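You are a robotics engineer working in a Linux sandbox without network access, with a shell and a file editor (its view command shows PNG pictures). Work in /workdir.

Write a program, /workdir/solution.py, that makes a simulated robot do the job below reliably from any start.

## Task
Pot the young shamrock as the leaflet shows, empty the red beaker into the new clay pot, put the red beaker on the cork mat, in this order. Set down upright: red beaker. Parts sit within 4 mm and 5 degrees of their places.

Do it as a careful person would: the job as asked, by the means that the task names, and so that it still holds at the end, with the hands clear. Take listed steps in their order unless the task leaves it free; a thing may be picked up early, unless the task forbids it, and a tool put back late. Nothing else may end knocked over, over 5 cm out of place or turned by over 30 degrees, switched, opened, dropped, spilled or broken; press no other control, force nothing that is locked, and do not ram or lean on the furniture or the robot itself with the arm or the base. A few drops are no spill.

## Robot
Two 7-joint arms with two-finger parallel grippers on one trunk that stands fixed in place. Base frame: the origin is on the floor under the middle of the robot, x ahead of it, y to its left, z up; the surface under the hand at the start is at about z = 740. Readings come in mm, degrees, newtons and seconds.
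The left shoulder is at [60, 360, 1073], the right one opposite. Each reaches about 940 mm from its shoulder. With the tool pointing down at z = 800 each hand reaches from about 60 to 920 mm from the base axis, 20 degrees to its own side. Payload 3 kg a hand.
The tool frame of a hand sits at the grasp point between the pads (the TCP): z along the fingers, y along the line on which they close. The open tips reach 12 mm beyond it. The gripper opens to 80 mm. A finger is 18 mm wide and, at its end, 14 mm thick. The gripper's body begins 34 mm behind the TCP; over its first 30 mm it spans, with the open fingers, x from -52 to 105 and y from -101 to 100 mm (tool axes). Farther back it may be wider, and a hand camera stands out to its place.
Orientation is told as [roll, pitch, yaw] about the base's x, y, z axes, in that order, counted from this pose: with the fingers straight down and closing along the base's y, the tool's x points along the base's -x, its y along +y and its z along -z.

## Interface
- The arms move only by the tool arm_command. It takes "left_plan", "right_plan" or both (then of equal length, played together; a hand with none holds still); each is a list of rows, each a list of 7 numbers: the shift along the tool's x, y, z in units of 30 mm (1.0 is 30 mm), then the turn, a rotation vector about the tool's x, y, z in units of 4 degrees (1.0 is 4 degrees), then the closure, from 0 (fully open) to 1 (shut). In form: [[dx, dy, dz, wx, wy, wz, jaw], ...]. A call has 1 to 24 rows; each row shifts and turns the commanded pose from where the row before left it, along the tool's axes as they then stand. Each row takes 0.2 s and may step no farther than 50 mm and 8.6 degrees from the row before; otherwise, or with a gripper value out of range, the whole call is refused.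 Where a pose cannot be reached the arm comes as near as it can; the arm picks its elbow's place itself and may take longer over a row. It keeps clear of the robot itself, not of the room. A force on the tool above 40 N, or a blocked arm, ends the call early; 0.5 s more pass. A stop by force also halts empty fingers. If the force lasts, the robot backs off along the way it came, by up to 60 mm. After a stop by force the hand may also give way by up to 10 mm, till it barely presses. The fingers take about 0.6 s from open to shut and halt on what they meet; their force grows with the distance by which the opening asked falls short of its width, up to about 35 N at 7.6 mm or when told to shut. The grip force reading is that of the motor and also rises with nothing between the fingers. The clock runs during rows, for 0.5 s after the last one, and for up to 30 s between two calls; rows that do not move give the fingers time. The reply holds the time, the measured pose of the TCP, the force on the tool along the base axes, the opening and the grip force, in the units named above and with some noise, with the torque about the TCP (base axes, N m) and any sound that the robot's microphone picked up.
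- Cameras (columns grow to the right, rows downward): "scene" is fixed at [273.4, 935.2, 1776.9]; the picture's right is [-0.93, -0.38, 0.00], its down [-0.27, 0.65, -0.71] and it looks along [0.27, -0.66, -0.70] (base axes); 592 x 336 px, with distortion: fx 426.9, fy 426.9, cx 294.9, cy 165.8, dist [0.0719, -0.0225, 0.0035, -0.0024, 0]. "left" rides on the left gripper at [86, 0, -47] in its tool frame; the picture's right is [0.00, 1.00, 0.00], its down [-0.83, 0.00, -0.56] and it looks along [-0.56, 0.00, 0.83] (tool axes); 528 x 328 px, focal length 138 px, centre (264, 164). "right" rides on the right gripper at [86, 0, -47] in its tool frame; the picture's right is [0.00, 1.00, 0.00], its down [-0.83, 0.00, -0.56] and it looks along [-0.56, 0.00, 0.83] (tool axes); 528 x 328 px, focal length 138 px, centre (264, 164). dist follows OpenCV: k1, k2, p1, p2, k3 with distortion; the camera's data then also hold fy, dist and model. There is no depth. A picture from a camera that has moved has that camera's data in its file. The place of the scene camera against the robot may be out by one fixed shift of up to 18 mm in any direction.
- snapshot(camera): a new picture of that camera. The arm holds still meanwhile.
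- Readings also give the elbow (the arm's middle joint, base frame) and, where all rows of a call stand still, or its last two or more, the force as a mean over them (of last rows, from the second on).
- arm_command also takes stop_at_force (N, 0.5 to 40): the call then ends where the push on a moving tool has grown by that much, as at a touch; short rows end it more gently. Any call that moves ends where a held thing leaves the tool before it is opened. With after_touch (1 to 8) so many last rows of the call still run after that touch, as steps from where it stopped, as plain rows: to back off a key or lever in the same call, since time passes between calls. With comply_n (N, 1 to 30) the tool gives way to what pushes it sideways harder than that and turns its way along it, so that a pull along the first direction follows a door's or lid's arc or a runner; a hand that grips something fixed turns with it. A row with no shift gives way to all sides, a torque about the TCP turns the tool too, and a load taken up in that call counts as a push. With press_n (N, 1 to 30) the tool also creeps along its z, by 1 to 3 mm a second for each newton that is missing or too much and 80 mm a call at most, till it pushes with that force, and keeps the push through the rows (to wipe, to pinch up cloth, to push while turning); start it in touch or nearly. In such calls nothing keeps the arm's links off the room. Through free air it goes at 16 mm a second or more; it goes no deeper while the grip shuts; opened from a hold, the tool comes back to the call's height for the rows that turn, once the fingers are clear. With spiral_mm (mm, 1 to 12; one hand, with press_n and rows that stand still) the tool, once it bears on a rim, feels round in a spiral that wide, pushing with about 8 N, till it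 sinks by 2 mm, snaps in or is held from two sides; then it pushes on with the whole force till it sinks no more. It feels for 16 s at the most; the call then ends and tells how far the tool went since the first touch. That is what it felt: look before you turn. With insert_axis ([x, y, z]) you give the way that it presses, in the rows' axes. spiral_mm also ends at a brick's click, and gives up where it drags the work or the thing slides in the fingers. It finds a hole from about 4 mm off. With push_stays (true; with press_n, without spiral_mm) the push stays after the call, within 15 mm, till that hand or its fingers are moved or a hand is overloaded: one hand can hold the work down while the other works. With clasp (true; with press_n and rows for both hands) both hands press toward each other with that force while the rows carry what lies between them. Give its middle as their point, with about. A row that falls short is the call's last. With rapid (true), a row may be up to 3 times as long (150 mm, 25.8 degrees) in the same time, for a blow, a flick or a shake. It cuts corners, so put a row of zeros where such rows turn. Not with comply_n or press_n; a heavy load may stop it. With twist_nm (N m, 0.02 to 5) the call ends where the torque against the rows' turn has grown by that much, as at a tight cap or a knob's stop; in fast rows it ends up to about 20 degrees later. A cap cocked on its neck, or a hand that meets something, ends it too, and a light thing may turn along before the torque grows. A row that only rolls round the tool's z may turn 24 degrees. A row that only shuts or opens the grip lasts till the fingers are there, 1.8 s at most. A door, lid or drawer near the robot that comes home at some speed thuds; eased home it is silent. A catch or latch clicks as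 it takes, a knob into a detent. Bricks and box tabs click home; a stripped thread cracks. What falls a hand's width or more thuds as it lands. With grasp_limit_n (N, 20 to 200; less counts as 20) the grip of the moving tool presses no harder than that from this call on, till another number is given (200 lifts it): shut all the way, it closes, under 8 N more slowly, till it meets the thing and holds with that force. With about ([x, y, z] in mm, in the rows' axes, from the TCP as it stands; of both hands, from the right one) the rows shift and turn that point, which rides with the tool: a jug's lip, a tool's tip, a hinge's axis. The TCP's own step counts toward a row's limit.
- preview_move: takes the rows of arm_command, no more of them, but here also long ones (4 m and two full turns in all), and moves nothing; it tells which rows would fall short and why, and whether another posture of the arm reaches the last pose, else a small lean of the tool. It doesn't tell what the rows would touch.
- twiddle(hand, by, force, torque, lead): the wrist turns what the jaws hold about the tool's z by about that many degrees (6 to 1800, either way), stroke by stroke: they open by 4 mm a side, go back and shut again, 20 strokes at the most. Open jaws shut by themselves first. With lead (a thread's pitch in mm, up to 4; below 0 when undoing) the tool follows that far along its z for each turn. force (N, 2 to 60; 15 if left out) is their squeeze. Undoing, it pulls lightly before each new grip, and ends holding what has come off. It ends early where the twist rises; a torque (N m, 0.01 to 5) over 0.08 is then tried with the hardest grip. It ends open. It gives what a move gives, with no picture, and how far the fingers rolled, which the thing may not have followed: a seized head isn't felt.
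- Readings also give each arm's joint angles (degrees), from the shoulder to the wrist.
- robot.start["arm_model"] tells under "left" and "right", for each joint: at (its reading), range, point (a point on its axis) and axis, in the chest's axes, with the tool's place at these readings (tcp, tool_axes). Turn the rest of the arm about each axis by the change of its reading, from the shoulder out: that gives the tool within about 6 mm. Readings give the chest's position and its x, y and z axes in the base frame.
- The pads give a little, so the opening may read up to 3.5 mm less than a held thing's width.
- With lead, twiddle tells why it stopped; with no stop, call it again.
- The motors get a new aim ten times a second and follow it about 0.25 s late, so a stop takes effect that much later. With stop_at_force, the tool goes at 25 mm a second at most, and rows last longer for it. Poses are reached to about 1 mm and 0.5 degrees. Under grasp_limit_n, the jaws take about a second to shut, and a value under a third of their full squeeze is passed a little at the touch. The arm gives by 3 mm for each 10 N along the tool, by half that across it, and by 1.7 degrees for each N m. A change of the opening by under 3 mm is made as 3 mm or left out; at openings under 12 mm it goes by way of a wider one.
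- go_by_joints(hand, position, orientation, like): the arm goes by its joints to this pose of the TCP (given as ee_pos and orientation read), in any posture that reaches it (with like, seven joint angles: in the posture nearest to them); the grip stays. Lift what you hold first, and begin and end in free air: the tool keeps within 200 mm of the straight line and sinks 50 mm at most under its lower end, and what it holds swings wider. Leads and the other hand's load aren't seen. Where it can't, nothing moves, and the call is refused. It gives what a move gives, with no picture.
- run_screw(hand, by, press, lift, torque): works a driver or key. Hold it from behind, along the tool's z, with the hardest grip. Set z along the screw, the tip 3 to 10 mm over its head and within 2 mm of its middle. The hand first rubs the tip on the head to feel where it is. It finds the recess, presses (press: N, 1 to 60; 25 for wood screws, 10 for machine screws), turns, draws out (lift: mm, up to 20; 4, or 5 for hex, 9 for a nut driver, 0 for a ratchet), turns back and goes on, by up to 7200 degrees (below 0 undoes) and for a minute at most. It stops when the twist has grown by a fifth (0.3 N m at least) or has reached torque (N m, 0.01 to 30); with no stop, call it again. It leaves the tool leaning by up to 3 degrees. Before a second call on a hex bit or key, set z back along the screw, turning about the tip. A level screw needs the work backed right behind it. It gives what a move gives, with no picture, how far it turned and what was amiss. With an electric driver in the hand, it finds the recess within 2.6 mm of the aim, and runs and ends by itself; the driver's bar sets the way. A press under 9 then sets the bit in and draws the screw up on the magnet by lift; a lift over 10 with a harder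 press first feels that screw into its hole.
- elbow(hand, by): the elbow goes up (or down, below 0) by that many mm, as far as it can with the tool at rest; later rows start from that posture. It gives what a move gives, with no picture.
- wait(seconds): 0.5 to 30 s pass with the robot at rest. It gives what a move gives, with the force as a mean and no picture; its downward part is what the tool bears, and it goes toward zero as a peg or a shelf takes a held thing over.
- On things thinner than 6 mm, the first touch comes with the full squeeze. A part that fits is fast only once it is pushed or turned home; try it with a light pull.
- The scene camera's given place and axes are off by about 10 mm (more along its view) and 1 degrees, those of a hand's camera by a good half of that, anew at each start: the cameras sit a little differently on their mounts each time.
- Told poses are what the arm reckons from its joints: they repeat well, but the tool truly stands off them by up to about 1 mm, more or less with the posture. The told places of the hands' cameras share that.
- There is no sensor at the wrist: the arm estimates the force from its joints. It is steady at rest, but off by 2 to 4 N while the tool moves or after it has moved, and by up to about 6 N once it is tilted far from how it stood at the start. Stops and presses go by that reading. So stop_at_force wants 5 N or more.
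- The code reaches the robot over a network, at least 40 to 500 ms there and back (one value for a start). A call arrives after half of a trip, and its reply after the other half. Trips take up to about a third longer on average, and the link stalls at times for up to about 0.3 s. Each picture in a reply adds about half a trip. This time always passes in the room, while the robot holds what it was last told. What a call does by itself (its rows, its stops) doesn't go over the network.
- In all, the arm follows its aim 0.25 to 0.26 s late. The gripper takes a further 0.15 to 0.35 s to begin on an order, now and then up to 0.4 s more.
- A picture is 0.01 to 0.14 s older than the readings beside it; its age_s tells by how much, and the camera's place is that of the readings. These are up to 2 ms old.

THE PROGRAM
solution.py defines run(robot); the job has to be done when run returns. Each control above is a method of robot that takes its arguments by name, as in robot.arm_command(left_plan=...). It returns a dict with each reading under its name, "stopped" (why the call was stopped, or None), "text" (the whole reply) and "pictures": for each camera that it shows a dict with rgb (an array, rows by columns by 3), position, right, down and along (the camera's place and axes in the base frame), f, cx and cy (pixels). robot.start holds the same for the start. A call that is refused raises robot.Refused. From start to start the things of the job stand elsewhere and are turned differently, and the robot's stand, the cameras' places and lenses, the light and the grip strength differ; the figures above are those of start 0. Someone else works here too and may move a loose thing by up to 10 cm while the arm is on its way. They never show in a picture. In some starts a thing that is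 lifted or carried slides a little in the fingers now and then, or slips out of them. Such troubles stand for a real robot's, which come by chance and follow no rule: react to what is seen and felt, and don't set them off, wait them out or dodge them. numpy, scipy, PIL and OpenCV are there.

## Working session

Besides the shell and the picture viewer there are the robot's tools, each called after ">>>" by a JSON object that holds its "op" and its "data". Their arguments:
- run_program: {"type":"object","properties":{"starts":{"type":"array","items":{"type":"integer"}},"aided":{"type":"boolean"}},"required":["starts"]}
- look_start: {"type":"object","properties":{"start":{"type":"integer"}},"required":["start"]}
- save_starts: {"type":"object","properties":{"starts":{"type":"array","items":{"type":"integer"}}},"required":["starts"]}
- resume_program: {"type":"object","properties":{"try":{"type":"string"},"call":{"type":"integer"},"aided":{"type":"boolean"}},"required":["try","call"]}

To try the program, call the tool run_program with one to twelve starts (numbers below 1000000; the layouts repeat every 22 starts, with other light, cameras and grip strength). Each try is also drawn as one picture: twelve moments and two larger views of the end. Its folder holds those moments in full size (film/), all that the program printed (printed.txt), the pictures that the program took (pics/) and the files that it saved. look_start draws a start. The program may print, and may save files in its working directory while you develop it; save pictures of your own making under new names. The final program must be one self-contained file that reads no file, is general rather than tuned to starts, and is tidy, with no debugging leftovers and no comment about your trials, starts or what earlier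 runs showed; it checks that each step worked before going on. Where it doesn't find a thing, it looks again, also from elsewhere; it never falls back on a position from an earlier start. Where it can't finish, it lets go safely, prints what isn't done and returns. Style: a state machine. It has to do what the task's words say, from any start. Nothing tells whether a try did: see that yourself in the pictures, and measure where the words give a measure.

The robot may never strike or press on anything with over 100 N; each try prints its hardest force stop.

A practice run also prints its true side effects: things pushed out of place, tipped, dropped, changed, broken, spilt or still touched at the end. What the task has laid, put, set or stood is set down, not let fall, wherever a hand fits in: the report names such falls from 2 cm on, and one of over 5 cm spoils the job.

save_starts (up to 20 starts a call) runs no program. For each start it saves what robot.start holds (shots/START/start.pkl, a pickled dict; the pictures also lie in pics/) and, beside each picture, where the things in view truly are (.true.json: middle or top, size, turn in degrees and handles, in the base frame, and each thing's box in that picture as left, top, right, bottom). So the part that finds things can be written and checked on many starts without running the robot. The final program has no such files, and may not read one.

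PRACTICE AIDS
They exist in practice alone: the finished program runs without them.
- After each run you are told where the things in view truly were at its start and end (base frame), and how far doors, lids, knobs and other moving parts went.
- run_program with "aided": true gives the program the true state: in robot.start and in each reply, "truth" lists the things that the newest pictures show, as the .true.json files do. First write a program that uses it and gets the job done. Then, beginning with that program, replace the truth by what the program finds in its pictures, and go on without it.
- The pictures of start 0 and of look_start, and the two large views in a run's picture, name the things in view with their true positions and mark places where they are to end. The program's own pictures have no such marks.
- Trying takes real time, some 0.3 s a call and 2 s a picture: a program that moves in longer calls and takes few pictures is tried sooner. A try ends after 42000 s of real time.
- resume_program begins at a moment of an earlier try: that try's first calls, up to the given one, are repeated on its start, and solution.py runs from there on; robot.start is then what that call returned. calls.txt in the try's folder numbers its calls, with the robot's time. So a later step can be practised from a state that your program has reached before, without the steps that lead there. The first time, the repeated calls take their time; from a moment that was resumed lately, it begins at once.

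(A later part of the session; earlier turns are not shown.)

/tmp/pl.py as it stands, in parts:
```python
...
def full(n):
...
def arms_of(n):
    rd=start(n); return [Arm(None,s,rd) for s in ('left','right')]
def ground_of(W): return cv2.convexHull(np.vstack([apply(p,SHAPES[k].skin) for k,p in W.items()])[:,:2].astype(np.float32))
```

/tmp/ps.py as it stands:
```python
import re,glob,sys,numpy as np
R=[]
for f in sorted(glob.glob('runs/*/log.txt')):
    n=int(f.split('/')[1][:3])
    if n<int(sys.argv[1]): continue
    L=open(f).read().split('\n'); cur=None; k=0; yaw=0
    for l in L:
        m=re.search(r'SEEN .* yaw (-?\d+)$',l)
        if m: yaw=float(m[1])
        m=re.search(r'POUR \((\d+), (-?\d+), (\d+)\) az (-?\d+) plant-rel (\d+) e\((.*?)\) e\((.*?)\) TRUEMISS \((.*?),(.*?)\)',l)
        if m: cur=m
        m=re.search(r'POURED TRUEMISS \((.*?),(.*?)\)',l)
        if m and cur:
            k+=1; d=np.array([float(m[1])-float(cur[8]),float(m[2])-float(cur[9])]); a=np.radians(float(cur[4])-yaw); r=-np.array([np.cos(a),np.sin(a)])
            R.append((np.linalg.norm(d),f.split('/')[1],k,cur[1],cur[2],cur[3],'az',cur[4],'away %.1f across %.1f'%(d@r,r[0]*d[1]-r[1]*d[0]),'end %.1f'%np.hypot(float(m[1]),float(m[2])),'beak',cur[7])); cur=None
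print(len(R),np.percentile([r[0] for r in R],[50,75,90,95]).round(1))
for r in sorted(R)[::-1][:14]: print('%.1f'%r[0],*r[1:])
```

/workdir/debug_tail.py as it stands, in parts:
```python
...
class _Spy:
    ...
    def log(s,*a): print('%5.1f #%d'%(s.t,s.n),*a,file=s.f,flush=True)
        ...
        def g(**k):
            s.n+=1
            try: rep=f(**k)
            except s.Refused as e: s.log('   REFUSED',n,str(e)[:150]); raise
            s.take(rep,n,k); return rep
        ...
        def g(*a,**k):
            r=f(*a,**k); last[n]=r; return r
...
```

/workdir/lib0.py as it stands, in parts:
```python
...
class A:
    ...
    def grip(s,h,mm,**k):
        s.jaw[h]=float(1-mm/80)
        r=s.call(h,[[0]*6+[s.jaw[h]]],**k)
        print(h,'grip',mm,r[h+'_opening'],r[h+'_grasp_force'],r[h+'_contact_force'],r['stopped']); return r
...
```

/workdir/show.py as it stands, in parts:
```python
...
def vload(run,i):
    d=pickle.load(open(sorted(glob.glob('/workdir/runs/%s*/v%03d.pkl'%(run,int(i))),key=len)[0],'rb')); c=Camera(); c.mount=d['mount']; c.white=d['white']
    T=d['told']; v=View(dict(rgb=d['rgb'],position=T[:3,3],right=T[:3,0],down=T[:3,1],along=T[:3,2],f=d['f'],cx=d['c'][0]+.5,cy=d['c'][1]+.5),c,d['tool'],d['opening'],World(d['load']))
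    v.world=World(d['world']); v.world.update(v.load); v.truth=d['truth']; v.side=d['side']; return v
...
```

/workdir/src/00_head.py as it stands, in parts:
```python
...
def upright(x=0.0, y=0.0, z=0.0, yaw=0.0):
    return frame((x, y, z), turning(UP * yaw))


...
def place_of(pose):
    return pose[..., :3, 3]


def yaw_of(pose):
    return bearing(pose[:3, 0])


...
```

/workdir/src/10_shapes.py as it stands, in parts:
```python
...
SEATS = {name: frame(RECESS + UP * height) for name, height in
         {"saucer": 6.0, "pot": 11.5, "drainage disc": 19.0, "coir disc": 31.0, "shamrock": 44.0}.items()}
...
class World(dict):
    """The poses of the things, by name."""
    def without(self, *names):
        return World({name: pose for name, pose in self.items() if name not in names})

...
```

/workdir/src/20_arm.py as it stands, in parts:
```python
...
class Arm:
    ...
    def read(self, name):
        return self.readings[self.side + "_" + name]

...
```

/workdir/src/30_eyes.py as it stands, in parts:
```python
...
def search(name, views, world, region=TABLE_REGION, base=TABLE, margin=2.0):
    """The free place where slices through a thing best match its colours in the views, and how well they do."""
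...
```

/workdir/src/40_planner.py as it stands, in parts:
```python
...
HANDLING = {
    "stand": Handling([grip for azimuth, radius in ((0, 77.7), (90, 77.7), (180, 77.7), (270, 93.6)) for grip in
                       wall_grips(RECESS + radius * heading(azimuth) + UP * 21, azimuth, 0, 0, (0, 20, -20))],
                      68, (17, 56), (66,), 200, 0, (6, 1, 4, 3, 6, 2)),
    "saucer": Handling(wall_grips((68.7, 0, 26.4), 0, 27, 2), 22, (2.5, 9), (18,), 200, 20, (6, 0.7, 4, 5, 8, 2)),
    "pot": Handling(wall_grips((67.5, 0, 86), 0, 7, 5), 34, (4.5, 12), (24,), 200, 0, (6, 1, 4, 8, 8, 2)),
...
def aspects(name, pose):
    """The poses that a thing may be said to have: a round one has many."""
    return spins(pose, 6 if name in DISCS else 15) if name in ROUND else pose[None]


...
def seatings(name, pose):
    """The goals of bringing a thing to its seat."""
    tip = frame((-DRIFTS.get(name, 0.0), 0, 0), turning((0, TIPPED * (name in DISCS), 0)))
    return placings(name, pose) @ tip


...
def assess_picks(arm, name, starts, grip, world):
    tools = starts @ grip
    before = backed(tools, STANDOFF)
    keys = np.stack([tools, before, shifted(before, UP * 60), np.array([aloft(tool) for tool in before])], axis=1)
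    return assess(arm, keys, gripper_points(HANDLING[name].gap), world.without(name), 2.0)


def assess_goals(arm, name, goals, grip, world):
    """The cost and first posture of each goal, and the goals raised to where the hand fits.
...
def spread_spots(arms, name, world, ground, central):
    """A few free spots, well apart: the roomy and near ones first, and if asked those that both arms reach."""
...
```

>>> {"op": "run_program", "data": {"starts": [327,1004,350,1013,338,382,404,426,371,372,373,374], "aided": true}}

```text
start 327: the program ran to its end; ended at 783 s after 405 calls; force stops 0; side effects: none; picture: runs/134_start327/film.png
truly, at the start (base frame, mm): wooden pot stand middle [766.0, 30.0, 750.0], turned -2.0 degrees; yellow name label middle [616.0, -68.0, 769.0], turned -73.0 degrees; glazed saucer middle [581.0, 285.0, 753.0], turned -114.0 degrees; new clay pot middle [802.0, 271.0, 783.0], turned -66.0 degrees; drainage disc middle [566.0, 469.0, 746.0], turned 144.0 degrees; coir disc middle [919.0, 421.0, 747.0], turned 4.0 degrees; young shamrock middle [877.0, -241.0, 763.0], turned 70.0 degrees; red beaker middle [754.0, -204.0, 810.0], turned -40.0 degrees; cork mat top [777.0, -384.0, 745.0], turned -10.0 degrees; second young leaf tuft middle [851.0, -232.0, 834.0], turned to 0.0 degrees (shut -45.0, open 60.0); third young leaf tuft middle [861.0, -262.0, 838.0], turned to 0.0 degrees (shut -45.0, open 60.0); first young leaf tuft middle [879.0, -212.0, 830.0], turned to 0.0 degrees (shut -45.0, open 60.0); fourth young leaf tuft middle [891.0, -263.0, 836.0], turned to 0.0 degrees (shut -45.0, open 60.0)
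truly, at the end (base frame, mm): wooden pot stand middle [766.0, 30.0, 750.0], turned -2.0 degrees; yellow name label middle [764.0, -57.0, 769.0], turned -2.0 degrees; glazed saucer middle [767.0, 46.0, 759.0], turned -147.0 degrees; new clay pot middle [768.0, 45.0, 795.0], turned -83.0 degrees; young shamrock middle [768.0, 46.0, 807.0], turned 44.0 degrees; red beaker middle [779.0, -385.0, 816.0], turned -59.0 degrees; cork mat top [777.0, -384.0, 745.0], turned -10.0 degrees
truly, parts that move: second young leaf tuft turns from -45 (shut) to 60 (open) degrees: 0 at the start, -21.3 to 2.6 on the way, -0.6 at the end; third young leaf tuft turns from -45 (shut) to 60 (open) degrees: 0 at the start, 0 to 4.1 on the way, 0.7 at the end; first young leaf tuft turns from -45 (shut) to 60 (open) degrees: 0 at the start, 0 to 0.9 on the way, 0.2 at the end; fourth young leaf tuft turns from -45 (shut) to 60 (open) degrees: 0 at the start, -12.4 to 0 on the way, -0.6 at the end; fifth young leaf tuft turns from -45 (shut) to 60 (open) degrees: 0 at the start, -3.2 to 0 on the way, -0.2 at the end

start 1004: the program ran to its end; ended at 721 s after 324 calls; force stops 0; side effects: none; picture: runs/134_start1004/film.png
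truly, at the start (base frame, mm): wooden pot stand middle [766.0, -48.0, 750.0], turned -84.0 degrees; yellow name label middle [688.0, -228.0, 769.0], turned -119.0 degrees; glazed saucer middle [612.0, 168.0, 753.0], turned -167.0 degrees; new clay pot middle [809.0, 149.0, 783.0], turned -88.0 degrees; drainage disc middle [611.0, 332.0, 746.0], turned 127.0 degrees; coir disc middle [836.0, 313.0, 747.0], turned 22.0 degrees; young shamrock middle [822.0, -199.0, 763.0], turned 78.0 degrees; red beaker middle [800.0, -322.0, 810.0], turned 32.0 degrees; cork mat top [642.0, -393.0, 745.0], turned -178.0 degrees
truly, at the end (base frame, mm): wooden pot stand middle [766.0, -48.0, 750.0], turned -84.0 degrees; yellow name label middle [679.0, -57.0, 769.0], turned -84.0 degrees; glazed saucer middle [783.0, -46.0, 759.0], turned 171.0 degrees; new clay pot middle [782.0, -47.0, 795.0], turned -94.0 degrees; young shamrock middle [781.0, -46.0, 807.0], turned 71.0 degrees; red beaker middle [642.0, -394.0, 816.0], turned -15.0 degrees; cork mat top [642.0, -393.0, 745.0], turned -178.0 degrees; cork mat middle [642.0, -393.0, 743.0], turned -178.0 degrees
truly, parts that move: first young leaf tuft turns from -45 (shut) to 60 (open) degrees: 0 at the start, -4.8 to 0 on the way, -0.7 at the end; second young leaf tuft turns from -45 (shut) to 60 (open) degrees: 0 at the start, -21.5 to 0 on the way, -0.6 at the end; fifth young leaf tuft turns from -45 (shut) to 60 (open) degrees: 0 at the start, -28.3 to 0 on the way, -0.6 at the end; third young leaf tuft turns from -45 (shut) to 60 (open) degrees: 0 at the start, 0 to 1 on the way, 0.1 at the end; fourth young leaf tuft turns from -45 (shut) to 60 (open) degrees: 0 at the start, -12.9 to 0 on the way, -0.3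 at the end

start 350: the program ran to its end; ended at 852 s after 370 calls; force stops 0; side effects: none; picture: runs/134_start350/film.png
truly, at the start (base frame, mm): wooden pot stand middle [770.0, 21.0, 750.0], turned 105.0 degrees; yellow name label middle [630.0, -148.0, 769.0], turned -67.0 degrees; glazed saucer middle [631.0, 239.0, 753.0], turned 103.0 degrees; new clay pot middle [842.0, 262.0, 783.0], turned -101.0 degrees; drainage disc middle [567.0, 405.0, 746.0], turned 18.0 degrees; coir disc middle [695.0, 391.0, 747.0], turned -16.0 degrees; young shamrock middle [827.0, -150.0, 763.0], turned 113.0 degrees; red beaker middle [718.0, -236.0, 810.0], turned 0.0 degrees; cork mat top [608.0, -316.0, 745.0], turned -79.0 degrees; cork mat middle [608.0, -316.0, 743.0], turned -79.0 degrees; little label block middle [630.0, -148.0, 750.0], turned -67.0 degrees
truly, at the end (base frame, mm): wooden pot stand middle [733.0, 44.0, 750.0], turned 131.0 degrees; yellow name label middle [800.0, 100.0, 769.0], turned 131.0 degrees; glazed saucer middle [722.0, 33.0, 759.0], turned 70.0 degrees; new clay pot middle [721.0, 33.0, 795.0], turned -90.0 degrees; young shamrock middle [721.0, 35.0, 807.0], turned 158.0 degrees; red beaker middle [610.0, -318.0, 816.0], turned -15.0 degrees; cork mat top [608.0, -316.0, 745.0], turned -79.0 degrees; cork mat middle [608.0, -316.0, 743.0], turned -79.0 degrees
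truly, parts that move: first young leaf tuft turns from -45 (shut) to 60 (open) degrees: 0 at the start, -0.9 to 0 on the way, -0.4 at the end; fifth young leaf tuft turns from -45 (shut) to 60 (open) degrees: 0 at the start, -37.2 to 0 on the way, -0.5 at the end; second young leaf tuft turns from -45 (shut) to 60 (open) degrees: 0 at the start, -18 to 0 on the way, -0.6 at the end; third young leaf tuft turns from -45 (shut) to 60 (open) degrees: 0 at the start, 0 to 0.1 on the way, 0 at the end; fourth young leaf tuft turns from -45 (shut) to 60 (open) degrees: 0 at the start, -0.7 to 0 on the way, -0.7 at the end

start 1013: the program ran to its end; ended at 641 s after 326 calls; force stops 0; side effects: none; picture: runs/134_start1013/film.png
truly, at the start (base frame, mm): wooden pot stand middle [815.0, -55.0, 750.0], turned -97.0 degrees; yellow name label middle [632.0, -222.0, 769.0], turned -104.0 degrees; glazed saucer middle [592.0, 110.0, 753.0], turned 177.0 degrees; new clay pot middle [826.0, 201.0, 783.0], turned -81.0 degrees; drainage disc middle [592.0, 292.0, 746.0], turned -47.0 degrees; coir disc middle [780.0, 340.0, 747.0], turned 86.0 degrees; young shamrock middle [804.0, -223.0, 763.0], turned 8.0 degrees; red beaker middle [842.0, -348.0, 810.0], turned -130.0 degrees; cork mat top [652.0, -360.0, 745.0], turned 30.0 degrees; third young leaf tuft middle [779.0, -219.0, 838.0], turned to 0.0 degrees (shut -45.0, open 60.0); fourth young leaf tuft middle [791.0, -246.0, 836.0], turned to 0.0 degrees (shut -45.0, open 60.0); fifth young leaf tuft middle [823.0, -243.0, 834.0], turned to 0.0 degrees (shut -45.0, open 60.0); second young leaf tuft middle [800.0, -196.0, 834.0], turned to 0.0 degrees (shut -45.0, open 60.0); cork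 mat middle [652.0, -360.0, 743.0], turned 30.0 degrees
truly, at the end (base frame, mm): wooden pot stand middle [791.0, -69.0, 750.0], turned -97.0 degrees; yellow name label middle [704.0, -59.0, 769.0], turned -97.0 degrees; glazed saucer middle [807.0, -72.0, 759.0], turned 172.0 degrees; new clay pot middle [806.0, -72.0, 795.0], turned -91.0 degrees; young shamrock middle [807.0, -70.0, 807.0], turned 8.0 degrees; red beaker middle [653.0, -364.0, 816.0], turned 125.0 degrees; cork mat top [652.0, -360.0, 745.0], turned 30.0 degrees
truly, parts that move: third young leaf tuft turns from -45 (shut) to 60 (open) degrees: 0 at the start, -1.1 to 0 on the way, -0.6 at the end; fourth young leaf tuft turns from -45 (shut) to 60 (open) degrees: 0 at the start, -12 to 0 on the way, -0.6 at the end; fifth young leaf tuft turns from -45 (shut) to 60 (open) degrees: 0 at the start, 0 to 0 on the way, 0 at the end; second young leaf tuft turns from -45 (shut) to 60 (open) degrees: 0 at the start, -21.2 to 0 on the way, -0.7 at the end; first young leaf tuft turns from -45 (shut) to 60 (open) degrees: 0 at the start, 0 to 0.1 on the way, 0.1 at the end

start 338: the program ran to its end; ended at 479 s after 223 calls; force stops 0; side effects: none; picture: runs/134_start338/film.png
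truly, at the start (base frame, mm): wooden pot stand middle [644.0, -73.0, 750.0], turned -92.0 degrees; yellow name label middle [609.0, -264.0, 769.0], turned -98.0 degrees; glazed saucer middle [855.0, 298.0, 753.0], turned -52.0 degrees; new clay pot middle [633.0, 181.0, 783.0], turned 176.0 degrees; drainage disc middle [805.0, 76.0, 746.0], turned 131.0 degrees; coir disc middle [857.0, -25.0, 747.0], turned -115.0 degrees; young shamrock middle [901.0, -130.0, 763.0], turned -116.0 degrees; red beaker middle [705.0, -257.0, 810.0], turned -72.0 degrees; cork mat top [732.0, -480.0, 745.0], turned -73.0 degrees; little label block middle [609.0, -264.0, 750.0], turned -98.0 degrees
truly, at the end (base frame, mm): wooden pot stand middle [644.0, -73.0, 750.0], turned -92.0 degrees; yellow name label middle [609.0, -264.0, 769.0], turned -98.0 degrees; glazed saucer middle [659.0, -74.0, 759.0], turned -98.0 degrees; new clay pot middle [660.0, -73.0, 795.0], turned 175.0 degrees; coir disc middle [863.0, -6.0, 747.0], turned -106.0 degrees; young shamrock middle [681.0, 200.0, 763.0], turned -117.0 degrees; red beaker middle [720.0, -339.0, 810.0], turned -87.0 degrees; cork mat top [732.0, -480.0, 745.0], turned -73.0 degrees
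truly, parts that move: fourth young leaf tuft turns from -45 (shut) to 60 (open) degrees: 0 at the start, -32.9 to 2.6 on the way, -0.7 at the end; fifth young leaf tuft turns from -45 (shut) to 60 (open) degrees: 0 at the start, -7 to 10.8 on the way, 0.4 at the end; third young leaf tuft turns from -45 (shut) to 60 (open) degrees: 0 at the start, 0 to 8.9 on the way, 0.4 at the end; first young leaf tuft turns from -45 (shut) to 60 (open) degrees: 0 at the start, -15.6 to 0.1 on the way, 0.1 at the end; second young leaf tuft turns from -45 (shut) to 60 (open) degrees: 0 at the start, -21.7 to 0 on the way, -0.7 at the end
Stopped: no way to handle the coir disc
coir disc: not done
shamrock: not done
label: not done
soil: not done
beaker: not done

start 382: the program ran to its end; ended at 824 s after 390 calls; force stops 0; side effects: none; picture: runs/134_start382/film.png
truly, at the start (base frame, mm): wooden pot stand middle [644.0, -73.0, 750.0], turned -92.0 degrees; yellow name label middle [609.0, -264.0, 769.0], turned -98.0 degrees; glazed saucer middle [855.0, 299.0, 753.0], turned -51.0 degrees; new clay pot middle [633.0, 181.0, 783.0], turned 176.0 degrees; drainage disc middle [805.0, 76.0, 746.0], turned 131.0 degrees; coir disc middle [857.0, -25.0, 747.0], turned -115.0 degrees; young shamrock middle [901.0, -130.0, 763.0], turned -116.0 degrees; red beaker middle [705.0, -257.0, 810.0], turned -72.0 degrees; cork mat top [732.0, -480.0, 745.0], turned -73.0 degrees; little label block middle [609.0, -264.0, 750.0], turned -98.0 degrees
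truly, at the end (base frame, mm): wooden pot stand middle [644.0, -73.0, 750.0], turned -92.0 degrees; yellow name label middle [556.0, -70.0, 769.0], turned -92.0 degrees; glazed saucer middle [660.0, -73.0, 759.0], turned -112.0 degrees; new clay pot middle [660.0, -73.0, 795.0], turned 174.0 degrees; young shamrock middle [659.0, -73.0, 807.0], turned -120.0 degrees; red beaker middle [732.0, -479.0, 816.0], turned 160.0 degrees; cork mat top [731.0, -480.0, 745.0], turned -73.0 degrees
truly, parts that move: fourth young leaf tuft turns from -45 (shut) to 60 (open) degrees: 0 at the start, -31.6 to 0 on the way, -0.5 at the end; fifth young leaf tuft turns from -45 (shut) to 60 (open) degrees: 0 at the start, -7.5 to 0.7 on the way, 0.3 at the end; third young leaf tuft turns from -45 (shut) to 60 (open) degrees: 0 at the start, 0 to 9.4 on the way, 0.2 at the end; first young leaf tuft turns from -45 (shut) to 60 (open) degrees: 0 at the start, -16.7 to 0.7 on the way, 0.6 at the end; second young leaf tuft turns from -45 (shut) to 60 (open) degrees: 0 at the start, -22 to 0 on the way, -0.7 at the end

start 404: the program ran to its end; ended at 279 s after 154 calls; force stops 0; side effects: none; picture: runs/134_start404/film.png
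truly, at the start (base frame, mm): wooden pot stand middle [644.0, -73.0, 750.0], turned -92.0 degrees; yellow name label middle [609.0, -264.0, 769.0], turned -98.0 degrees; glazed saucer middle [855.0, 298.0, 753.0], turned -52.0 degrees; new clay pot middle [633.0, 181.0, 783.0], turned 176.0 degrees; drainage disc middle [805.0, 76.0, 746.0], turned 131.0 degrees; coir disc middle [857.0, -25.0, 747.0], turned -115.0 degrees; young shamrock middle [901.0, -130.0, 763.0], turned -116.0 degrees; red beaker middle [705.0, -257.0, 810.0], turned -72.0 degrees; cork mat top [732.0, -480.0, 745.0], turned -73.0 degrees
truly, at the end (base frame, mm): wooden pot stand middle [644.0, -73.0, 750.0], turned -92.0 degrees; yellow name label middle [609.0, -264.0, 769.0], turned -98.0 degrees; glazed saucer middle [659.0, -74.0, 759.0], turned -111.0 degrees; new clay pot middle [659.0, -73.0, 795.0], turned 159.0 degrees; drainage disc middle [662.0, -74.0, 765.0], turned 117.0 degrees; coir disc middle [870.0, -27.0, 747.0], turned -112.0 degrees; young shamrock middle [816.0, -33.0, 769.0], turned 169.0 degrees; red beaker middle [705.0, -257.0, 810.0], turned -72.0 degrees; cork mat top [732.0, -480.0, 745.0], turned -73.0 degrees
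truly, parts that move: fourth young leaf tuft turns from -45 (shut) to 60 (open) degrees: 0 at the start, -24.9 to 0 on the way, -3 at the end; fifth young leaf tuft turns from -45 (shut) to 60 (open) degrees: 0 at the start, -9 to 0 on the way, -1.8 at the end; third young leaf tuft turns from -45 (shut) to 60 (open) degrees: 0 at the start, -2.2 to 1.5 on the way, -2.2 at the end; first young leaf tuft turns from -45 (shut) to 60 (open) degrees: 0 at the start, -20.9 to 0 on the way, -8 at the end; second young leaf tuft turns from -45 (shut) to 60 (open) degrees: 0 at the start, -4.8 to 0 on the way, -4.8 at the end
Stopped: cannot find the shamrock
coir disc: not done
shamrock: not done
label: not done
soil: not done
beaker: not done

start 426: the program ran to its end; ended at 611 s after 318 calls; force stops 0; side effects: none; picture: runs/134_start426/film.png
truly, at the start (base frame, mm): wooden pot stand middle [644.0, -73.0, 750.0], turned -92.0 degrees; yellow name label middle [609.0, -264.0, 769.0], turned -98.0 degrees; glazed saucer middle [855.0, 298.0, 753.0], turned -52.0 degrees; new clay pot middle [633.0, 181.0, 783.0], turned 176.0 degrees; drainage disc middle [805.0, 76.0, 746.0], turned 131.0 degrees; coir disc middle [857.0, -25.0, 747.0], turned -115.0 degrees; young shamrock middle [901.0, -130.0, 763.0], turned -116.0 degrees; red beaker middle [705.0, -257.0, 810.0], turned -72.0 degrees; cork mat top [732.0, -480.0, 745.0], turned -73.0 degrees; little label block middle [609.0, -264.0, 750.0], turned -98.0 degrees
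truly, at the end (base frame, mm): wooden pot stand middle [644.0, -73.0, 750.0], turned -92.0 degrees; yellow name label middle [556.0, -70.0, 769.0], turned -93.0 degrees; glazed saucer middle [659.0, -74.0, 759.0], turned -112.0 degrees; new clay pot middle [659.0, -74.0, 795.0], turned 162.0 degrees; young shamrock middle [659.0, -74.0, 807.0], turned -120.0 degrees; red beaker middle [731.0, -480.0, 816.0], turned 117.0 degrees; cork mat top [732.0, -480.0, 745.0], turned -73.0 degrees
truly, parts that move: fourth young leaf tuft turns from -45 (shut) to 60 (open) degrees: 0 at the start, -27.5 to 0 on the way, -0.6 at the end; fifth young leaf tuft turns from -45 (shut) to 60 (open) degrees: 0 at the start, -12 to 0 on the way, -0.3 at the end; third young leaf tuft turns from -45 (shut) to 60 (open) degrees: 0 at the start, 0 to 3.8 on the way, 0.1 at the end; first young leaf tuft turns from -45 (shut) to 60 (open) degrees: 0 at the start, -19.5 to 0.1 on the way, 0.1 at the end; second young leaf tuft turns from -45 (shut) to 60 (open) degrees: 0 at the start, -21.3 to 0.1 on the way, -0.6 at the end

start 371: the program ran to its end; ended at 720 s after 395 calls; force stops 0; side effects: none; picture: runs/134_start371/film.png
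truly, at the start (base frame, mm): wooden pot stand middle [766.0, 30.0, 750.0], turned -2.0 degrees; yellow name label middle [616.0, -68.0, 769.0], turned -73.0 degrees; glazed saucer middle [581.0, 285.0, 753.0], turned -114.0 degrees; new clay pot middle [802.0, 271.0, 783.0], turned -66.0 degrees; drainage disc middle [566.0, 469.0, 746.0], turned 144.0 degrees; coir disc middle [919.0, 421.0, 747.0], turned 4.0 degrees; young shamrock middle [877.0, -241.0, 763.0], turned 70.0 degrees; red beaker middle [754.0, -204.0, 810.0], turned -40.0 degrees; cork mat top [777.0, -384.0, 745.0], turned -10.0 degrees; little label block middle [616.0, -68.0, 750.0], turned -73.0 degrees
truly, at the end (base frame, mm): wooden pot stand middle [766.0, 30.0, 750.0], turned -2.0 degrees; yellow name label middle [763.0, -57.0, 769.0], turned -2.0 degrees; glazed saucer middle [766.0, 45.0, 759.0], turned -146.0 degrees; new clay pot middle [767.0, 47.0, 795.0], turned -83.0 degrees; young shamrock middle [769.0, 46.0, 807.0], turned 105.0 degrees; red beaker middle [779.0, -385.0, 816.0], turned -51.0 degrees; cork mat top [777.0, -384.0, 745.0], turned -10.0 degrees
truly, parts that move: second young leaf tuft turns from -45 (shut) to 60 (open) degrees: 0 at the start, -21.8 to 0 on the way, -0.5 at the end; first young leaf tuft turns from -45 (shut) to 60 (open) degrees: 0 at the start, 0 to 0 on the way, 0 at the end; third young leaf tuft turns from -45 (shut) to 60 (open) degrees: 0 at the start, -0.3 to 0 on the way, -0.2 at the end; fifth young leaf tuft turns from -45 (shut) to 60 (open) degrees: 0 at the start, 0 to 0 on the way, 0 at the end; fourth young leaf tuft turns from -45 (shut) to 60 (open) degrees: 0 at the start, -11.1 to 0 on the way, -0.6 at the end

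start 372: the program ran to its end; ended at 650 s after 360 calls; force stops 0; side effects: none; picture: runs/134_start372/film.png
truly, at the start (base frame, mm): wooden pot stand middle [770.0, 21.0, 750.0], turned 105.0 degrees; yellow name label middle [630.0, -148.0, 769.0], turned -67.0 degrees; glazed saucer middle [631.0, 238.0, 753.0], turned 103.0 degrees; new clay pot middle [842.0, 262.0, 783.0], turned -101.0 degrees; drainage disc middle [567.0, 405.0, 746.0], turned 18.0 degrees; coir disc middle [696.0, 391.0, 747.0], turned -16.0 degrees; young shamrock middle [827.0, -150.0, 763.0], turned 113.0 degrees; red beaker middle [718.0, -236.0, 810.0], turned 0.0 degrees; cork mat top [608.0, -316.0, 745.0], turned -79.0 degrees; second young leaf tuft middle [801.0, -162.0, 834.0], turned to 0.0 degrees (shut -45.0, open 60.0); cork mat middle [608.0, -316.0, 743.0], turned -79.0 degrees; little label block middle [630.0, -148.0, 750.0], turned -67.0 degrees; third young leaf tuft middle [829.0, -176.0, 838.0], turned to 0.0 degrees (shut -45.0, open 60.0); first young leaf tuft middle [808.0, -127.0, 830.0], turned to 0.0 degrees (shut -45.0, open 60.0); fourth young leaf tuft middle [853.0, -157.0, 836.0], turned to 0.0 degrees (shut -45.0, open 60.0); fifth young leaf tuft middle [841.0, -128.0, 834.0], turned to 0.0 degrees (shut -45.0, open 60.0)
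truly, at the end (base frame, mm): wooden pot stand middle [732.0, 43.0, 750.0], turned 131.0 degrees; yellow name label middle [799.0, 100.0, 769.0], turned 131.0 degrees; glazed saucer middle [719.0, 32.0, 759.0], turned 70.0 degrees; new clay pot middle [719.0, 32.0, 795.0], turned -90.0 degrees; young shamrock middle [720.0, 34.0, 807.0], turned 137.0 degrees; red beaker middle [610.0, -316.0, 816.0], turned -33.0 degrees; cork mat top [608.0, -316.0, 745.0], turned -79.0 degrees; cork mat middle [608.0, -316.0, 743.0], turned -79.0 degrees
truly, parts that move: second young leaf tuft turns from -45 (shut) to 60 (open) degrees: 0 at the start, -18.1 to 0 on the way, -0.5 at the end; third young leaf tuft turns from -45 (shut) to 60 (open) degrees: 0 at the start, 0 to 0 on the way, 0 at the end; first young leaf tuft turns from -45 (shut) to 60 (open) degrees: 0 at the start, -3.3 to 0 on the way, -0.7 at the end; fourth young leaf tuft turns from -45 (shut) to 60 (open) degrees: 0 at the start, 0 to 0 on the way, -0 at the end; fifth young leaf tuft turns from -45 (shut) to 60 (open) degrees: 0 at the start, -29.5 to 0 on the way, -0.6 at the end

start 373: the program ran to its end; ended at 611 s after 301 calls; force stops 0; side effects: none; picture: runs/134_start373/film.png
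truly, at the start (base frame, mm): wooden pot stand middle [764.0, -71.0, 750.0], turned -89.0 degrees; yellow name label middle [631.0, -218.0, 769.0], turned -63.0 degrees; glazed saucer middle [657.0, 156.0, 753.0], turned -86.0 degrees; new clay pot middle [839.0, 197.0, 783.0], turned -105.0 degrees; drainage disc middle [592.0, 296.0, 746.0], turned 154.0 degrees; coir disc middle [905.0, 375.0, 747.0], turned -97.0 degrees; young shamrock middle [779.0, -325.0, 763.0], turned -88.0 degrees; red beaker middle [744.0, -236.0, 810.0], turned -176.0 degrees; cork mat top [597.0, -356.0, 745.0], turned 6.0 degrees; fourth young leaf tuft middle [757.0, -309.0, 836.0], turned to 0.0 degrees (shut -45.0, open 60.0); fifth young leaf tuft middle [757.0, -341.0, 834.0], turned to 0.0 degrees (shut -45.0, open 60.0); third young leaf tuft middle [786.0, -300.0, 838.0], turned to 0.0 degrees (shut -45.0, open 60.0); little label block middle [631.0, -218.0, 750.0], turned -63.0 degrees; cork mat middle [597.0, -356.0, 743.0], turned 6.0 degrees; first young leaf tuft middle [788.0, -353.0, 830.0], turned to 0.0 degrees (shut -45.0, open 60.0); second young leaf tuft middle [807.0, -323.0, 834.0], turned to 0.0 degrees (shut -45.0, open 60.0)
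truly, at the end (base frame, mm): wooden pot stand middle [764.0, -71.0, 750.0], turned -89.0 degrees; yellow name label middle [676.0, -72.0, 769.0], turned -89.0 degrees; glazed saucer middle [779.0, -71.0, 759.0], turned -115.0 degrees; new clay pot middle [779.0, -71.0, 795.0], turned -120.0 degrees; young shamrock middle [780.0, -72.0, 807.0], turned -81.0 degrees; red beaker middle [599.0, -358.0, 816.0], turned 26.0 degrees; cork mat top [597.0, -356.0, 745.0], turned 6.0 degrees; cork mat middle [597.0, -356.0, 743.0], turned 6.0 degrees
truly, parts that move: fourth young leaf tuft turns from -45 (shut) to 60 (open) degrees: 0 at the start, 0 to 0 on the way, 0 at the end; fifth young leaf tuft turns from -45 (shut) to 60 (open) degrees: 0 at the start, -32.4 to 0 on the way, -0.7 at the end; third young leaf tuft turns from -45 (shut) to 60 (open) degrees: 0 at the start, 0 to 0 on the way, 0 at the end; first young leaf tuft turns from -45 (shut) to 60 (open) degrees: 0 at the start, -4.8 to 0 on the way, -0.7 at the end; second young leaf tuft turns from -45 (shut) to 60 (open) degrees: 0 at the start, -19.5 to 0 on the way, -0.6 at the end

start 374: the program ran to its end; ended at 885 s after 412 calls; force stops 0; side effects: none; picture: runs/134_start374/film.png
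truly, at the start (base frame, mm): wooden pot stand middle [799.0, -62.0, 750.0], turned -110.0 degrees; yellow name label middle [611.0, -185.0, 769.0], turned -66.0 degrees; glazed saucer middle [638.0, 170.0, 753.0], turned -9.0 degrees; new clay pot middle [815.0, 155.0, 783.0], turned -90.0 degrees; drainage disc middle [842.0, 308.0, 746.0], turned -101.0 degrees; coir disc middle [613.0, 445.0, 747.0], turned 102.0 degrees; young shamrock middle [736.0, -259.0, 763.0], turned -36.0 degrees; red beaker middle [878.0, -312.0, 810.0], turned -62.0 degrees; cork mat top [658.0, -388.0, 745.0], turned 8.0 degrees; fourth young leaf tuft middle [711.0, -267.0, 836.0], turned to 0.0 degrees (shut -45.0, open 60.0); third young leaf tuft middle [720.0, -239.0, 838.0], turned to 0.0 degrees (shut -45.0, open 60.0); fifth young leaf tuft middle [735.0, -287.0, 834.0], turned to 0.0 degrees (shut -45.0, open 60.0); second young leaf tuft middle [752.0, -237.0, 834.0], turned to 0.0 degrees (shut -45.0, open 60.0); first young leaf tuft middle [764.0, -270.0, 830.0], turned to 0.0 degrees (shut -45.0, open 60.0); little label block middle [611.0, -185.0, 750.0], turned -66.0 degrees; cork mat middle [658.0, -388.0, 743.0], turned 8.0 degrees
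truly, at the end (base frame, mm): wooden pot stand middle [799.0, -61.0, 750.0], turned -123.0 degrees; yellow name label middle [726.0, -13.0, 769.0], turned -123.0 degrees; glazed saucer middle [812.0, -70.0, 759.0], turned -12.0 degrees; new clay pot middle [812.0, -69.0, 795.0], turned -90.0 degrees; young shamrock middle [813.0, -69.0, 807.0], turned -3.0 degrees; red beaker middle [658.0, -388.0, 816.0], turned -155.0 degrees; cork mat top [658.0, -388.0, 745.0], turned 8.0 degrees
truly, parts that move: fourth young leaf tuft turns from -45 (shut) to 60 (open) degrees: 0 at the start, -12.1 to 0 on the way, -0.6 at the end; third young leaf tuft turns from -45 (shut) to 60 (open) degrees: 0 at the start, -0.3 to 0 on the way, -0 at the end; fifth young leaf tuft turns from -45 (shut) to 60 (open) degrees: 0 at the start, 0 to 0 on the way, 0 at the end; second young leaf tuft turns from -45 (shut) to 60 (open) degrees: 0 at the start, -21 to 0 on the way, -0.6 at the end; first young leaf tuft turns from -45 (shut) to 60 (open) degrees: 0 at the start, 0 to 0 on the way, 0 at the end
```

```bash
cd /workdir; python3 /tmp/ps.py 134 | head -6; grep -v "confirm.*True\|weigh_up.*True" runs/134_start338/log.txt | cut -c1-170 | awk '$1>150' | head -50; echo ------; cut -c1-170 runs/134_start404/log.txt | awk '$1>170' | head -40
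```

```text
21 [0.  1.  1.  1.3]
1.4 134_start350 2 270 60 30 az 70 away -1.3 across 0.6 end 1.5 beak -0.5,1.4,0.4
1.3 134_start371 2 200 -60 48 az -56 away -1.3 across -0.3 end 1.4 beak -0.7,0.4,-0.6
1.0 134_start327 2 260 -60 48 az -57 away -0.5 across -0.9 end 1.4 beak -1.1,-0.6,-0.4
1.0 134_start1013 1 260 -60 65 az -93 away 1.0 across 0.0 end 1.0 beak -1.4,1.5,-0.4
1.0 134_start382 3 130 -60 65 az 9 away -0.2 across -1.0 end 1.1 beak -0.9,-0.4,-0.6
150.8 #62 REL sauc g1 o7.0 t0 0.4 -1.2 -0.1 > 0.4 -1.2 -15.1
150.8 #62 set_down -> check goal z762 TRUEMISS (0.5,-1.0) z746 tilt0 
154.5 #64 examine v24 saucer True s1.00/250 e(-0.0,-0.1,-0.9) 
154.5 #64 SEEN saucer 1.1 seen (0.5,-1.0) TRUEMISS (0.5,-1.0) z746 tilt0 yaw -92
154.5 #64 choose == pot: pot left grip1 cost3  (0s cpu)
168.2 #74 grasp open 7.3 -> carry intool [-1.5  0.3  0.9] 
181.5 #80 REL pot g1 o7.3 t0 -0.7 -0.6 0.8 > -0.2 0.3 0.8
181.5 #80 set_down -> check goal z752 TRUEMISS (-0.6,-0.0) z752 tilt0 
185.1 #82 examine v30 pot True s0.94/244 e(0.0,-0.4,-0.8) 
185.1 #82 SEEN pot 0.7 seen (-0.2,0.3) TRUEMISS (-0.6,-0.0) z752 tilt0 yaw -92
185.1 #82 choose == drainage disc: drainage disc left grip0 cost6  (3s cpu)
202.5 #92 grasp open 53.7 -> carry intool [0.2 0.  0.2] 
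217.4 #99 REL drai g0 o53.7 t9 0.9 -0.5 -1.5 > 1.8 -1.0 -29.5
217.4 #99 set_down -> check goal z789 TRUEMISS (0.4,2.0) z759 tilt0 
228.1 #104 examine v36 drainage disc True s0.86/44 e(-0.3,0.3,-0.5) 
228.1 #104 SEEN drainage disc 2.1 seen (0.1,2.3) TRUEMISS (0.4,2.0) z759 tilt0 yaw -92
228.1 #104 choose == coir disc: shamrock right grip6 cost16 ASIDE [740. 200. 740.] (2s cpu)
254.5 #118 grasp open 34.3 -> carry intool [-0.8  2.8  2.4] 
259.5 #119    STOP arm_command stopped in row 17 (right hand): the held thing left the tool; the commanded pose is now th
259.5 #119 carry -> recover 
261.1 #120    MOVED shamrock [746.0, 153.0, 768.0] [ 3. -4. -4.] yaw 3.0 tilt 3 arm_command tcp [-16.  29. 110.] -> [-16.  28. 110.]
262.4 #121    MOVED shamrock [749.0, 149.0, 764.0] [ 2. -2.  1.] yaw 3.0 tilt 5 arm_command tcp [-19.  32. 114.] -> [-20.  32. 114.]
278.9 #128 find v43 shamrock True 0.54 s0.62/58 e(-0.3,0.3,0.0 y87) 
283.4 #130 watch v44 doubted {'shamrock'} 
283.4 #130 examine v44 shamrock True 0.98 e(-0.1,0.3,0.0 y0) 
283.4 #130 seek v44 shamrock True e(-0.1,0.3,0.0 y0) 
283.4 #130 choose == coir disc: coir disc right grip11 cost13  (1s cpu)
312.7 #144    STOP arm_command stopped in row 5 (right hand): the held thing left the tool; the commanded pose is now the
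312.7 #144 grasp open 44.0 -> recover intool [  0.6 -15.9  26. ] 
348.4 #162 inspect v50 INSPECT coir disc True s1.00/91 e(0.5,-0.2,-1.0) 
348.4 #162 seek v50 coir disc True e(0.5,-0.2,-1.0) 
348.4 #162 choose == coir disc: beaker right grip0 cost4 ASIDE [ 720. -340.  740.] (2s cpu)
386.8 #185 grasp open 53.5 -> carry intool [0.7 0.5 1.1] 
402.3 #195 REL beak g0 o53.5 t0 1.0 0.0 0.1 > 1.0 0.0 0.1
402.3 #195 set_down -> check goal z740 TRUEMISS (-138.3,29.7) z740 tilt0 
410.6 #200 examine v61 beaker True s0.98/92 e(0.2,0.6,-0.1) 
410.6 #200 choose == coir disc: shamrock left grip2 cost4 ASIDE [680. 200. 740.] (2s cpu)
432.6 #212 grasp open 34.6 -> carry intool [1.4 3.4 2.1] 
444.3 #219 REL sham g2 o34.3 t1 0.0 0.0 0.0 > 0.8 0.7 0.0
444.3 #219 set_down -> check goal z740 TRUEMISS (-274.1,11.4) z740 tilt0 
447.3 #221 examine v67 shamrock True 0.95 e(-0.8,0.3,0.0 y0) 
478.5 #223 END todo ['coir disc', 'shamrock', 'label', 'soil', 'soil', 'beaker'] [] sauc (0.5,-1.0) z746 tilt0 pot (-0.6,-0.0) z752 tilt0 drai (0.4,2.0) z759 tilt0 coir (
------
171.4 #94 weigh_up v35 True o53.8 priore(-0.0,0.5,0.1 t9/9) s0.98/103 e(-0.2,0.7,0.1 t9/9) 
171.4 #94 confirm v35 stand True s1.00/132 e(-0.8,0.1,0.1 y-0) 
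171.4 #94 confirm v35 pot True s0.99/177 e(-0.4,0.3,-0.8) 
181.8 #99 REL drai g0 o53.8 t9 1.0 0.1 -0.5 > 2.7 -0.9 -29.5
181.8 #99 set_down -> check goal z789 TRUEMISS (0.4,2.0) z759 tilt0 
192.1 #104 confirm v36 stand True s0.99/92 e(-1.2,0.1,0.1 y-0) 
192.1 #104 examine v36 drainage disc True s0.88/44 e(-1.0,0.4,-0.5) 
192.1 #104 SEEN drainage disc 2.4 seen (0.1,2.2) TRUEMISS (0.4,2.0) z759 tilt0 yaw -92
192.1 #104 choose == coir disc: shamrock right grip6 cost16 ASIDE [740. 200. 740.] (2s cpu)
204.0 #108 confirm v37 shamrock True s0.91/55 e(-0.2,0.4,0.0 y-0) 
206.2 #110 confirm v38 shamrock True s0.91/57 e(-0.2,0.3,0.0 y-0) 
208.1 #112 confirm v39 shamrock True s1.00/64 e(-0.4,0.2,0.0 y-0) 
209.9 #114 confirm v40 shamrock True s0.90/73 e(-0.4,0.0,0.0 y-0) 
215.3 #118 weigh_up v41 True o37.7 priore(2.4,0.3,-0.0 y7 t1/4) s0.89/73 e(0.9,-0.0,-0.6 y7 t1/4) 
215.3 #118 grasp open 37.7 -> carry intool [ 5.1 -1.2  2.2] 
218.5 #119    STOP arm_command stopped in row 11 (right hand): the held thing left the tool; the commanded pose is now th
218.5 #119    MOVED coir disc [857.0, -25.0, 747.0] [13. -2.  0.] yaw 3.0 tilt 0 arm_command tcp [  28. -101.  124.] -> [-66.  89. 144.]
218.5 #119 carry -> recover 
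230.3 #126 find v43 shamrock True 0.35 s0.25/44 e(-43.1,-35.0,-6.0 y-169 t0/75) 
234.7 #128 watch v44 doubted {'shamrock'} 
234.7 #128 examine v44 shamrock False 0.00 e(-31.3,-52.1,-6.0 y-142 t0/75) 
275.3 #152 find v54 shamrock False 0.26 s0.40/192 e(-42.7,-35.6,-6.0 y-169 t0/75) 
275.3 #152 seek v54 shamrock False e(-43.1,-35.0,-6.0 y-169 t0/75) 
279.4 #154 END todo ['coir disc', 'shamrock', 'label', 'soil', 'soil', 'beaker'] [] sauc (0.5,-1.0) z746 tilt0 pot (-0.5,-1.0) z752 tilt0 drai (0.4,2.0) z759 tilt0 coir (
```

View /workdir/runs/134_start404/film.png

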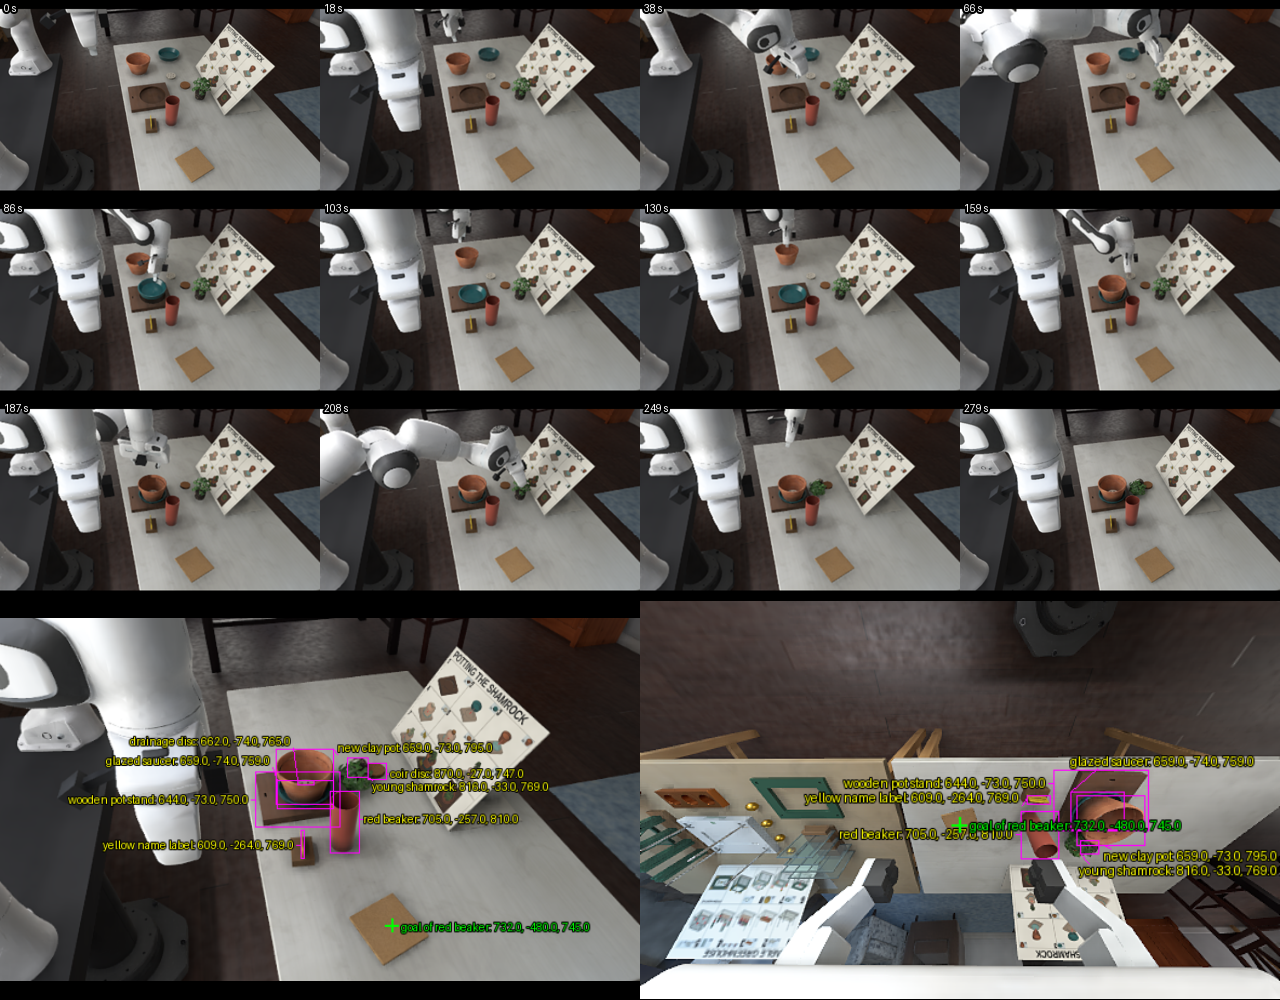

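```bash
cd /workdir && cat > /tmp/so2.py <<'E'
import re,glob,collections
N=collections.Counter(); S=collections.defaultdict(list)
for f in sorted(glob.glob('runs/*/log.txt')):
    r=f.split('/')[1]
    if int(r[:3])<105 or int(r[:3]) in (126,127,128,129): continue
    cur=None; g=''
    for l in open(f):
        m=re.search(r'choose == .*?: (.*) (left|right) grip(\d+)',l)
        if m: cur=(m[1][:4],int(m[3]) if m[1] in('shamrock',) else -1); g=''
        m=re.search(r'grasp open (\S+) -> (\w+) intool (.*)',l)
        if m and cur: N[cur]+=1; g=m[1]+m[3].strip()
        if 'left the tool' in l and cur: S[cur].append(r.replace('_start','/')+(' '+g if cur[0]=='sham' else ''))
for k in sorted(N): print(k,N[k],len(S[k]),'; '.join(S[k]))
E
python3 /tmp/so2.py; grep -h -A8 "shamrock right grip[56]" runs/1[0-3]*/log.txt | grep "grasp" | cut -c1-100
```

```text
('beak', -1) 147 0 
('coir', -1) 96 7 106/2; 109/313; 112/322; 125/350; 133/334; 134/1013; 134/338
('drai', -1) 100 11 112/313; 112/322; 120/334; 132/1004; 132/1013; 133/1013; 133/1013; 133/1013; 134/327; 134/350; 134/374
('labe', -1) 142 0 
('pot', -1) 89 3 109/319; 109/319; 125/345
('sauc', -1) 76 1 132/1014
('sham', 0) 52 2 112/317 34.7[ 1.6 -3.5  2.5]; 133/350 32.0[-1.4  1.5 -0.3]
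('sham', 1) 5 0 
('sham', 2) 46 2 134/327 35.3[14.8  4.4 19.5]; 134/382 
('sham', 6) 7 2 134/338 34.3[-0.8  2.8  2.4]; 134/404 37.7[ 5.1 -1.2  2.2]
('stan', -1) 32 2 106/6; 113/328
238.2 #132 grasp open 36.0 -> carry intool [0.4 2.7 1.8] 
205.3 #107 grasp open 36.7 -> carry intool [ 0.8  6.8 -1.2] 
462.9 #281 grasp open 42.2 -> recover intool [ 1.6 -0.5  1.8] 
501.1 #304 grasp open 36.9 -> recover intool [ 2.4 -0.   3.3] 
295.0 #134 grasp open 33.2 -> carry intool [-7.2  1.7  5.3] 
254.5 #118 grasp open 34.3 -> carry intool [-0.8  2.8  2.4] 
205.2 #103 grasp open 35.1 -> carry intool [2.  2.5 2.5] 
215.3 #118 grasp open 37.7 -> carry intool [ 5.1 -1.2  2.2] 
191.5 #107 grasp open 36.8 -> carry intool [-1.6  1.6  3.7] 
```

```bash
cd /workdir; cp -r src tmp/bak134; cat > /tmp/d338.py <<'E'
exec(open('/tmp/pl.py').read())
from show import vload
v=vload('134_start338',67); W=World(v.world); W['shamrock']=upright(681,200,740,-117); arms=arms_of(8); G=ground_of(full(8))
print({k:(np.round(place_of(p)).astype(int).tolist(),round(yaw_of(p))) for k,p in W.items()})
name='coir disc'; starts=aspects(name,W[name])
for lab,X in (('all',W),('no leaflet',W.without('leaflet')),('no pot',W.without('pot','stand','saucer')),('no sham',W.without('shamrock')),('none',World({name:W[name]}))):
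    for a in arms:
        print(lab,a.side,[int(np.isfinite(assess_picks(a,name,starts,g.tool,X)[0]).sum()) for g in HANDLING[name].grips])
goals=seatings(name,W['stand']@SEATS[name])
for a in arms: print('goals',a.side,[int(np.isfinite(assess_goals(a,name,goals,g.tool,W)[0]).sum()) for g in HANDLING[name].grips])
print([np.round(s).tolist() for s in spread_spots(arms,name,W,G,True)])
E
python3 /tmp/d338.py
```

```text
{'saucer': ([658, -74, 746], 58), 'pot': ([660, -73, 752], 58), 'beaker': ([720, -338, 740], 90), 'stand': ([643, -73, 740], -92), 'mat': ([731, -481, 740], 17), 'shamrock': ([681, 200, 740], -117), 'block': ([609, -264, 740], -98), 'label': ([609, -264, 747], -98), 'leaflet': ([1001, -77, 740], -93), 'coir disc': ([863, -6, 740], 24), 'drainage disc': ([662, -74, 759], -32)}
all left [0, 0, 0, 0, 0, 0, 0, 0, 0, 0, 0, 0, 0, 0, 0, 1]
all right [0, 0, 0, 0, 0, 0, 0, 0, 0, 0, 0, 0, 0, 0, 0, 0]
no leaflet left [0, 0, 0, 0, 0, 0, 0, 0, 0, 0, 0, 0, 0, 0, 0, 1]
no leaflet right [0, 0, 0, 0, 0, 0, 0, 0, 0, 0, 0, 0, 0, 0, 0, 0]
no pot left [0, 0, 0, 0, 0, 0, 0, 0, 0, 0, 0, 0, 0, 0, 0, 2]
no pot right [0, 0, 0, 0, 0, 0, 0, 0, 0, 0, 0, 0, 0, 6, 0, 3]
no sham left [0, 0, 0, 0, 0, 0, 0, 0, 0, 0, 0, 0, 0, 1, 0, 1]
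no sham right [0, 0, 0, 0, 0, 0, 0, 0, 0, 0, 0, 0, 0, 0, 0, 0]
none left [0, 0, 0, 0, 0, 0, 0, 0, 0, 0, 0, 0, 0, 1, 0, 2]
none right [0, 0, 0, 0, 0, 0, 0, 0, 0, 0, 0, 0, 0, 6, 0, 3]
goals left [21, 21, 21, 21, 21, 21, 18, 20, 20, 18, 16, 16, 0, 0, 0, 0]
goals right [21, 21, 21, 22, 22, 21, 20, 23, 23, 20, 18, 20, 0, 0, 0, 0]
[[580.0, 100.0, 740.0], [640.0, 80.0, 740.0], [580.0, 160.0, 740.0], [700.0, 80.0, 740.0], [840.0, 0.0, 740.0], [760.0, 100.0, 740.0], [820.0, 60.0, 740.0], [840.0, -60.0, 740.0]]
```

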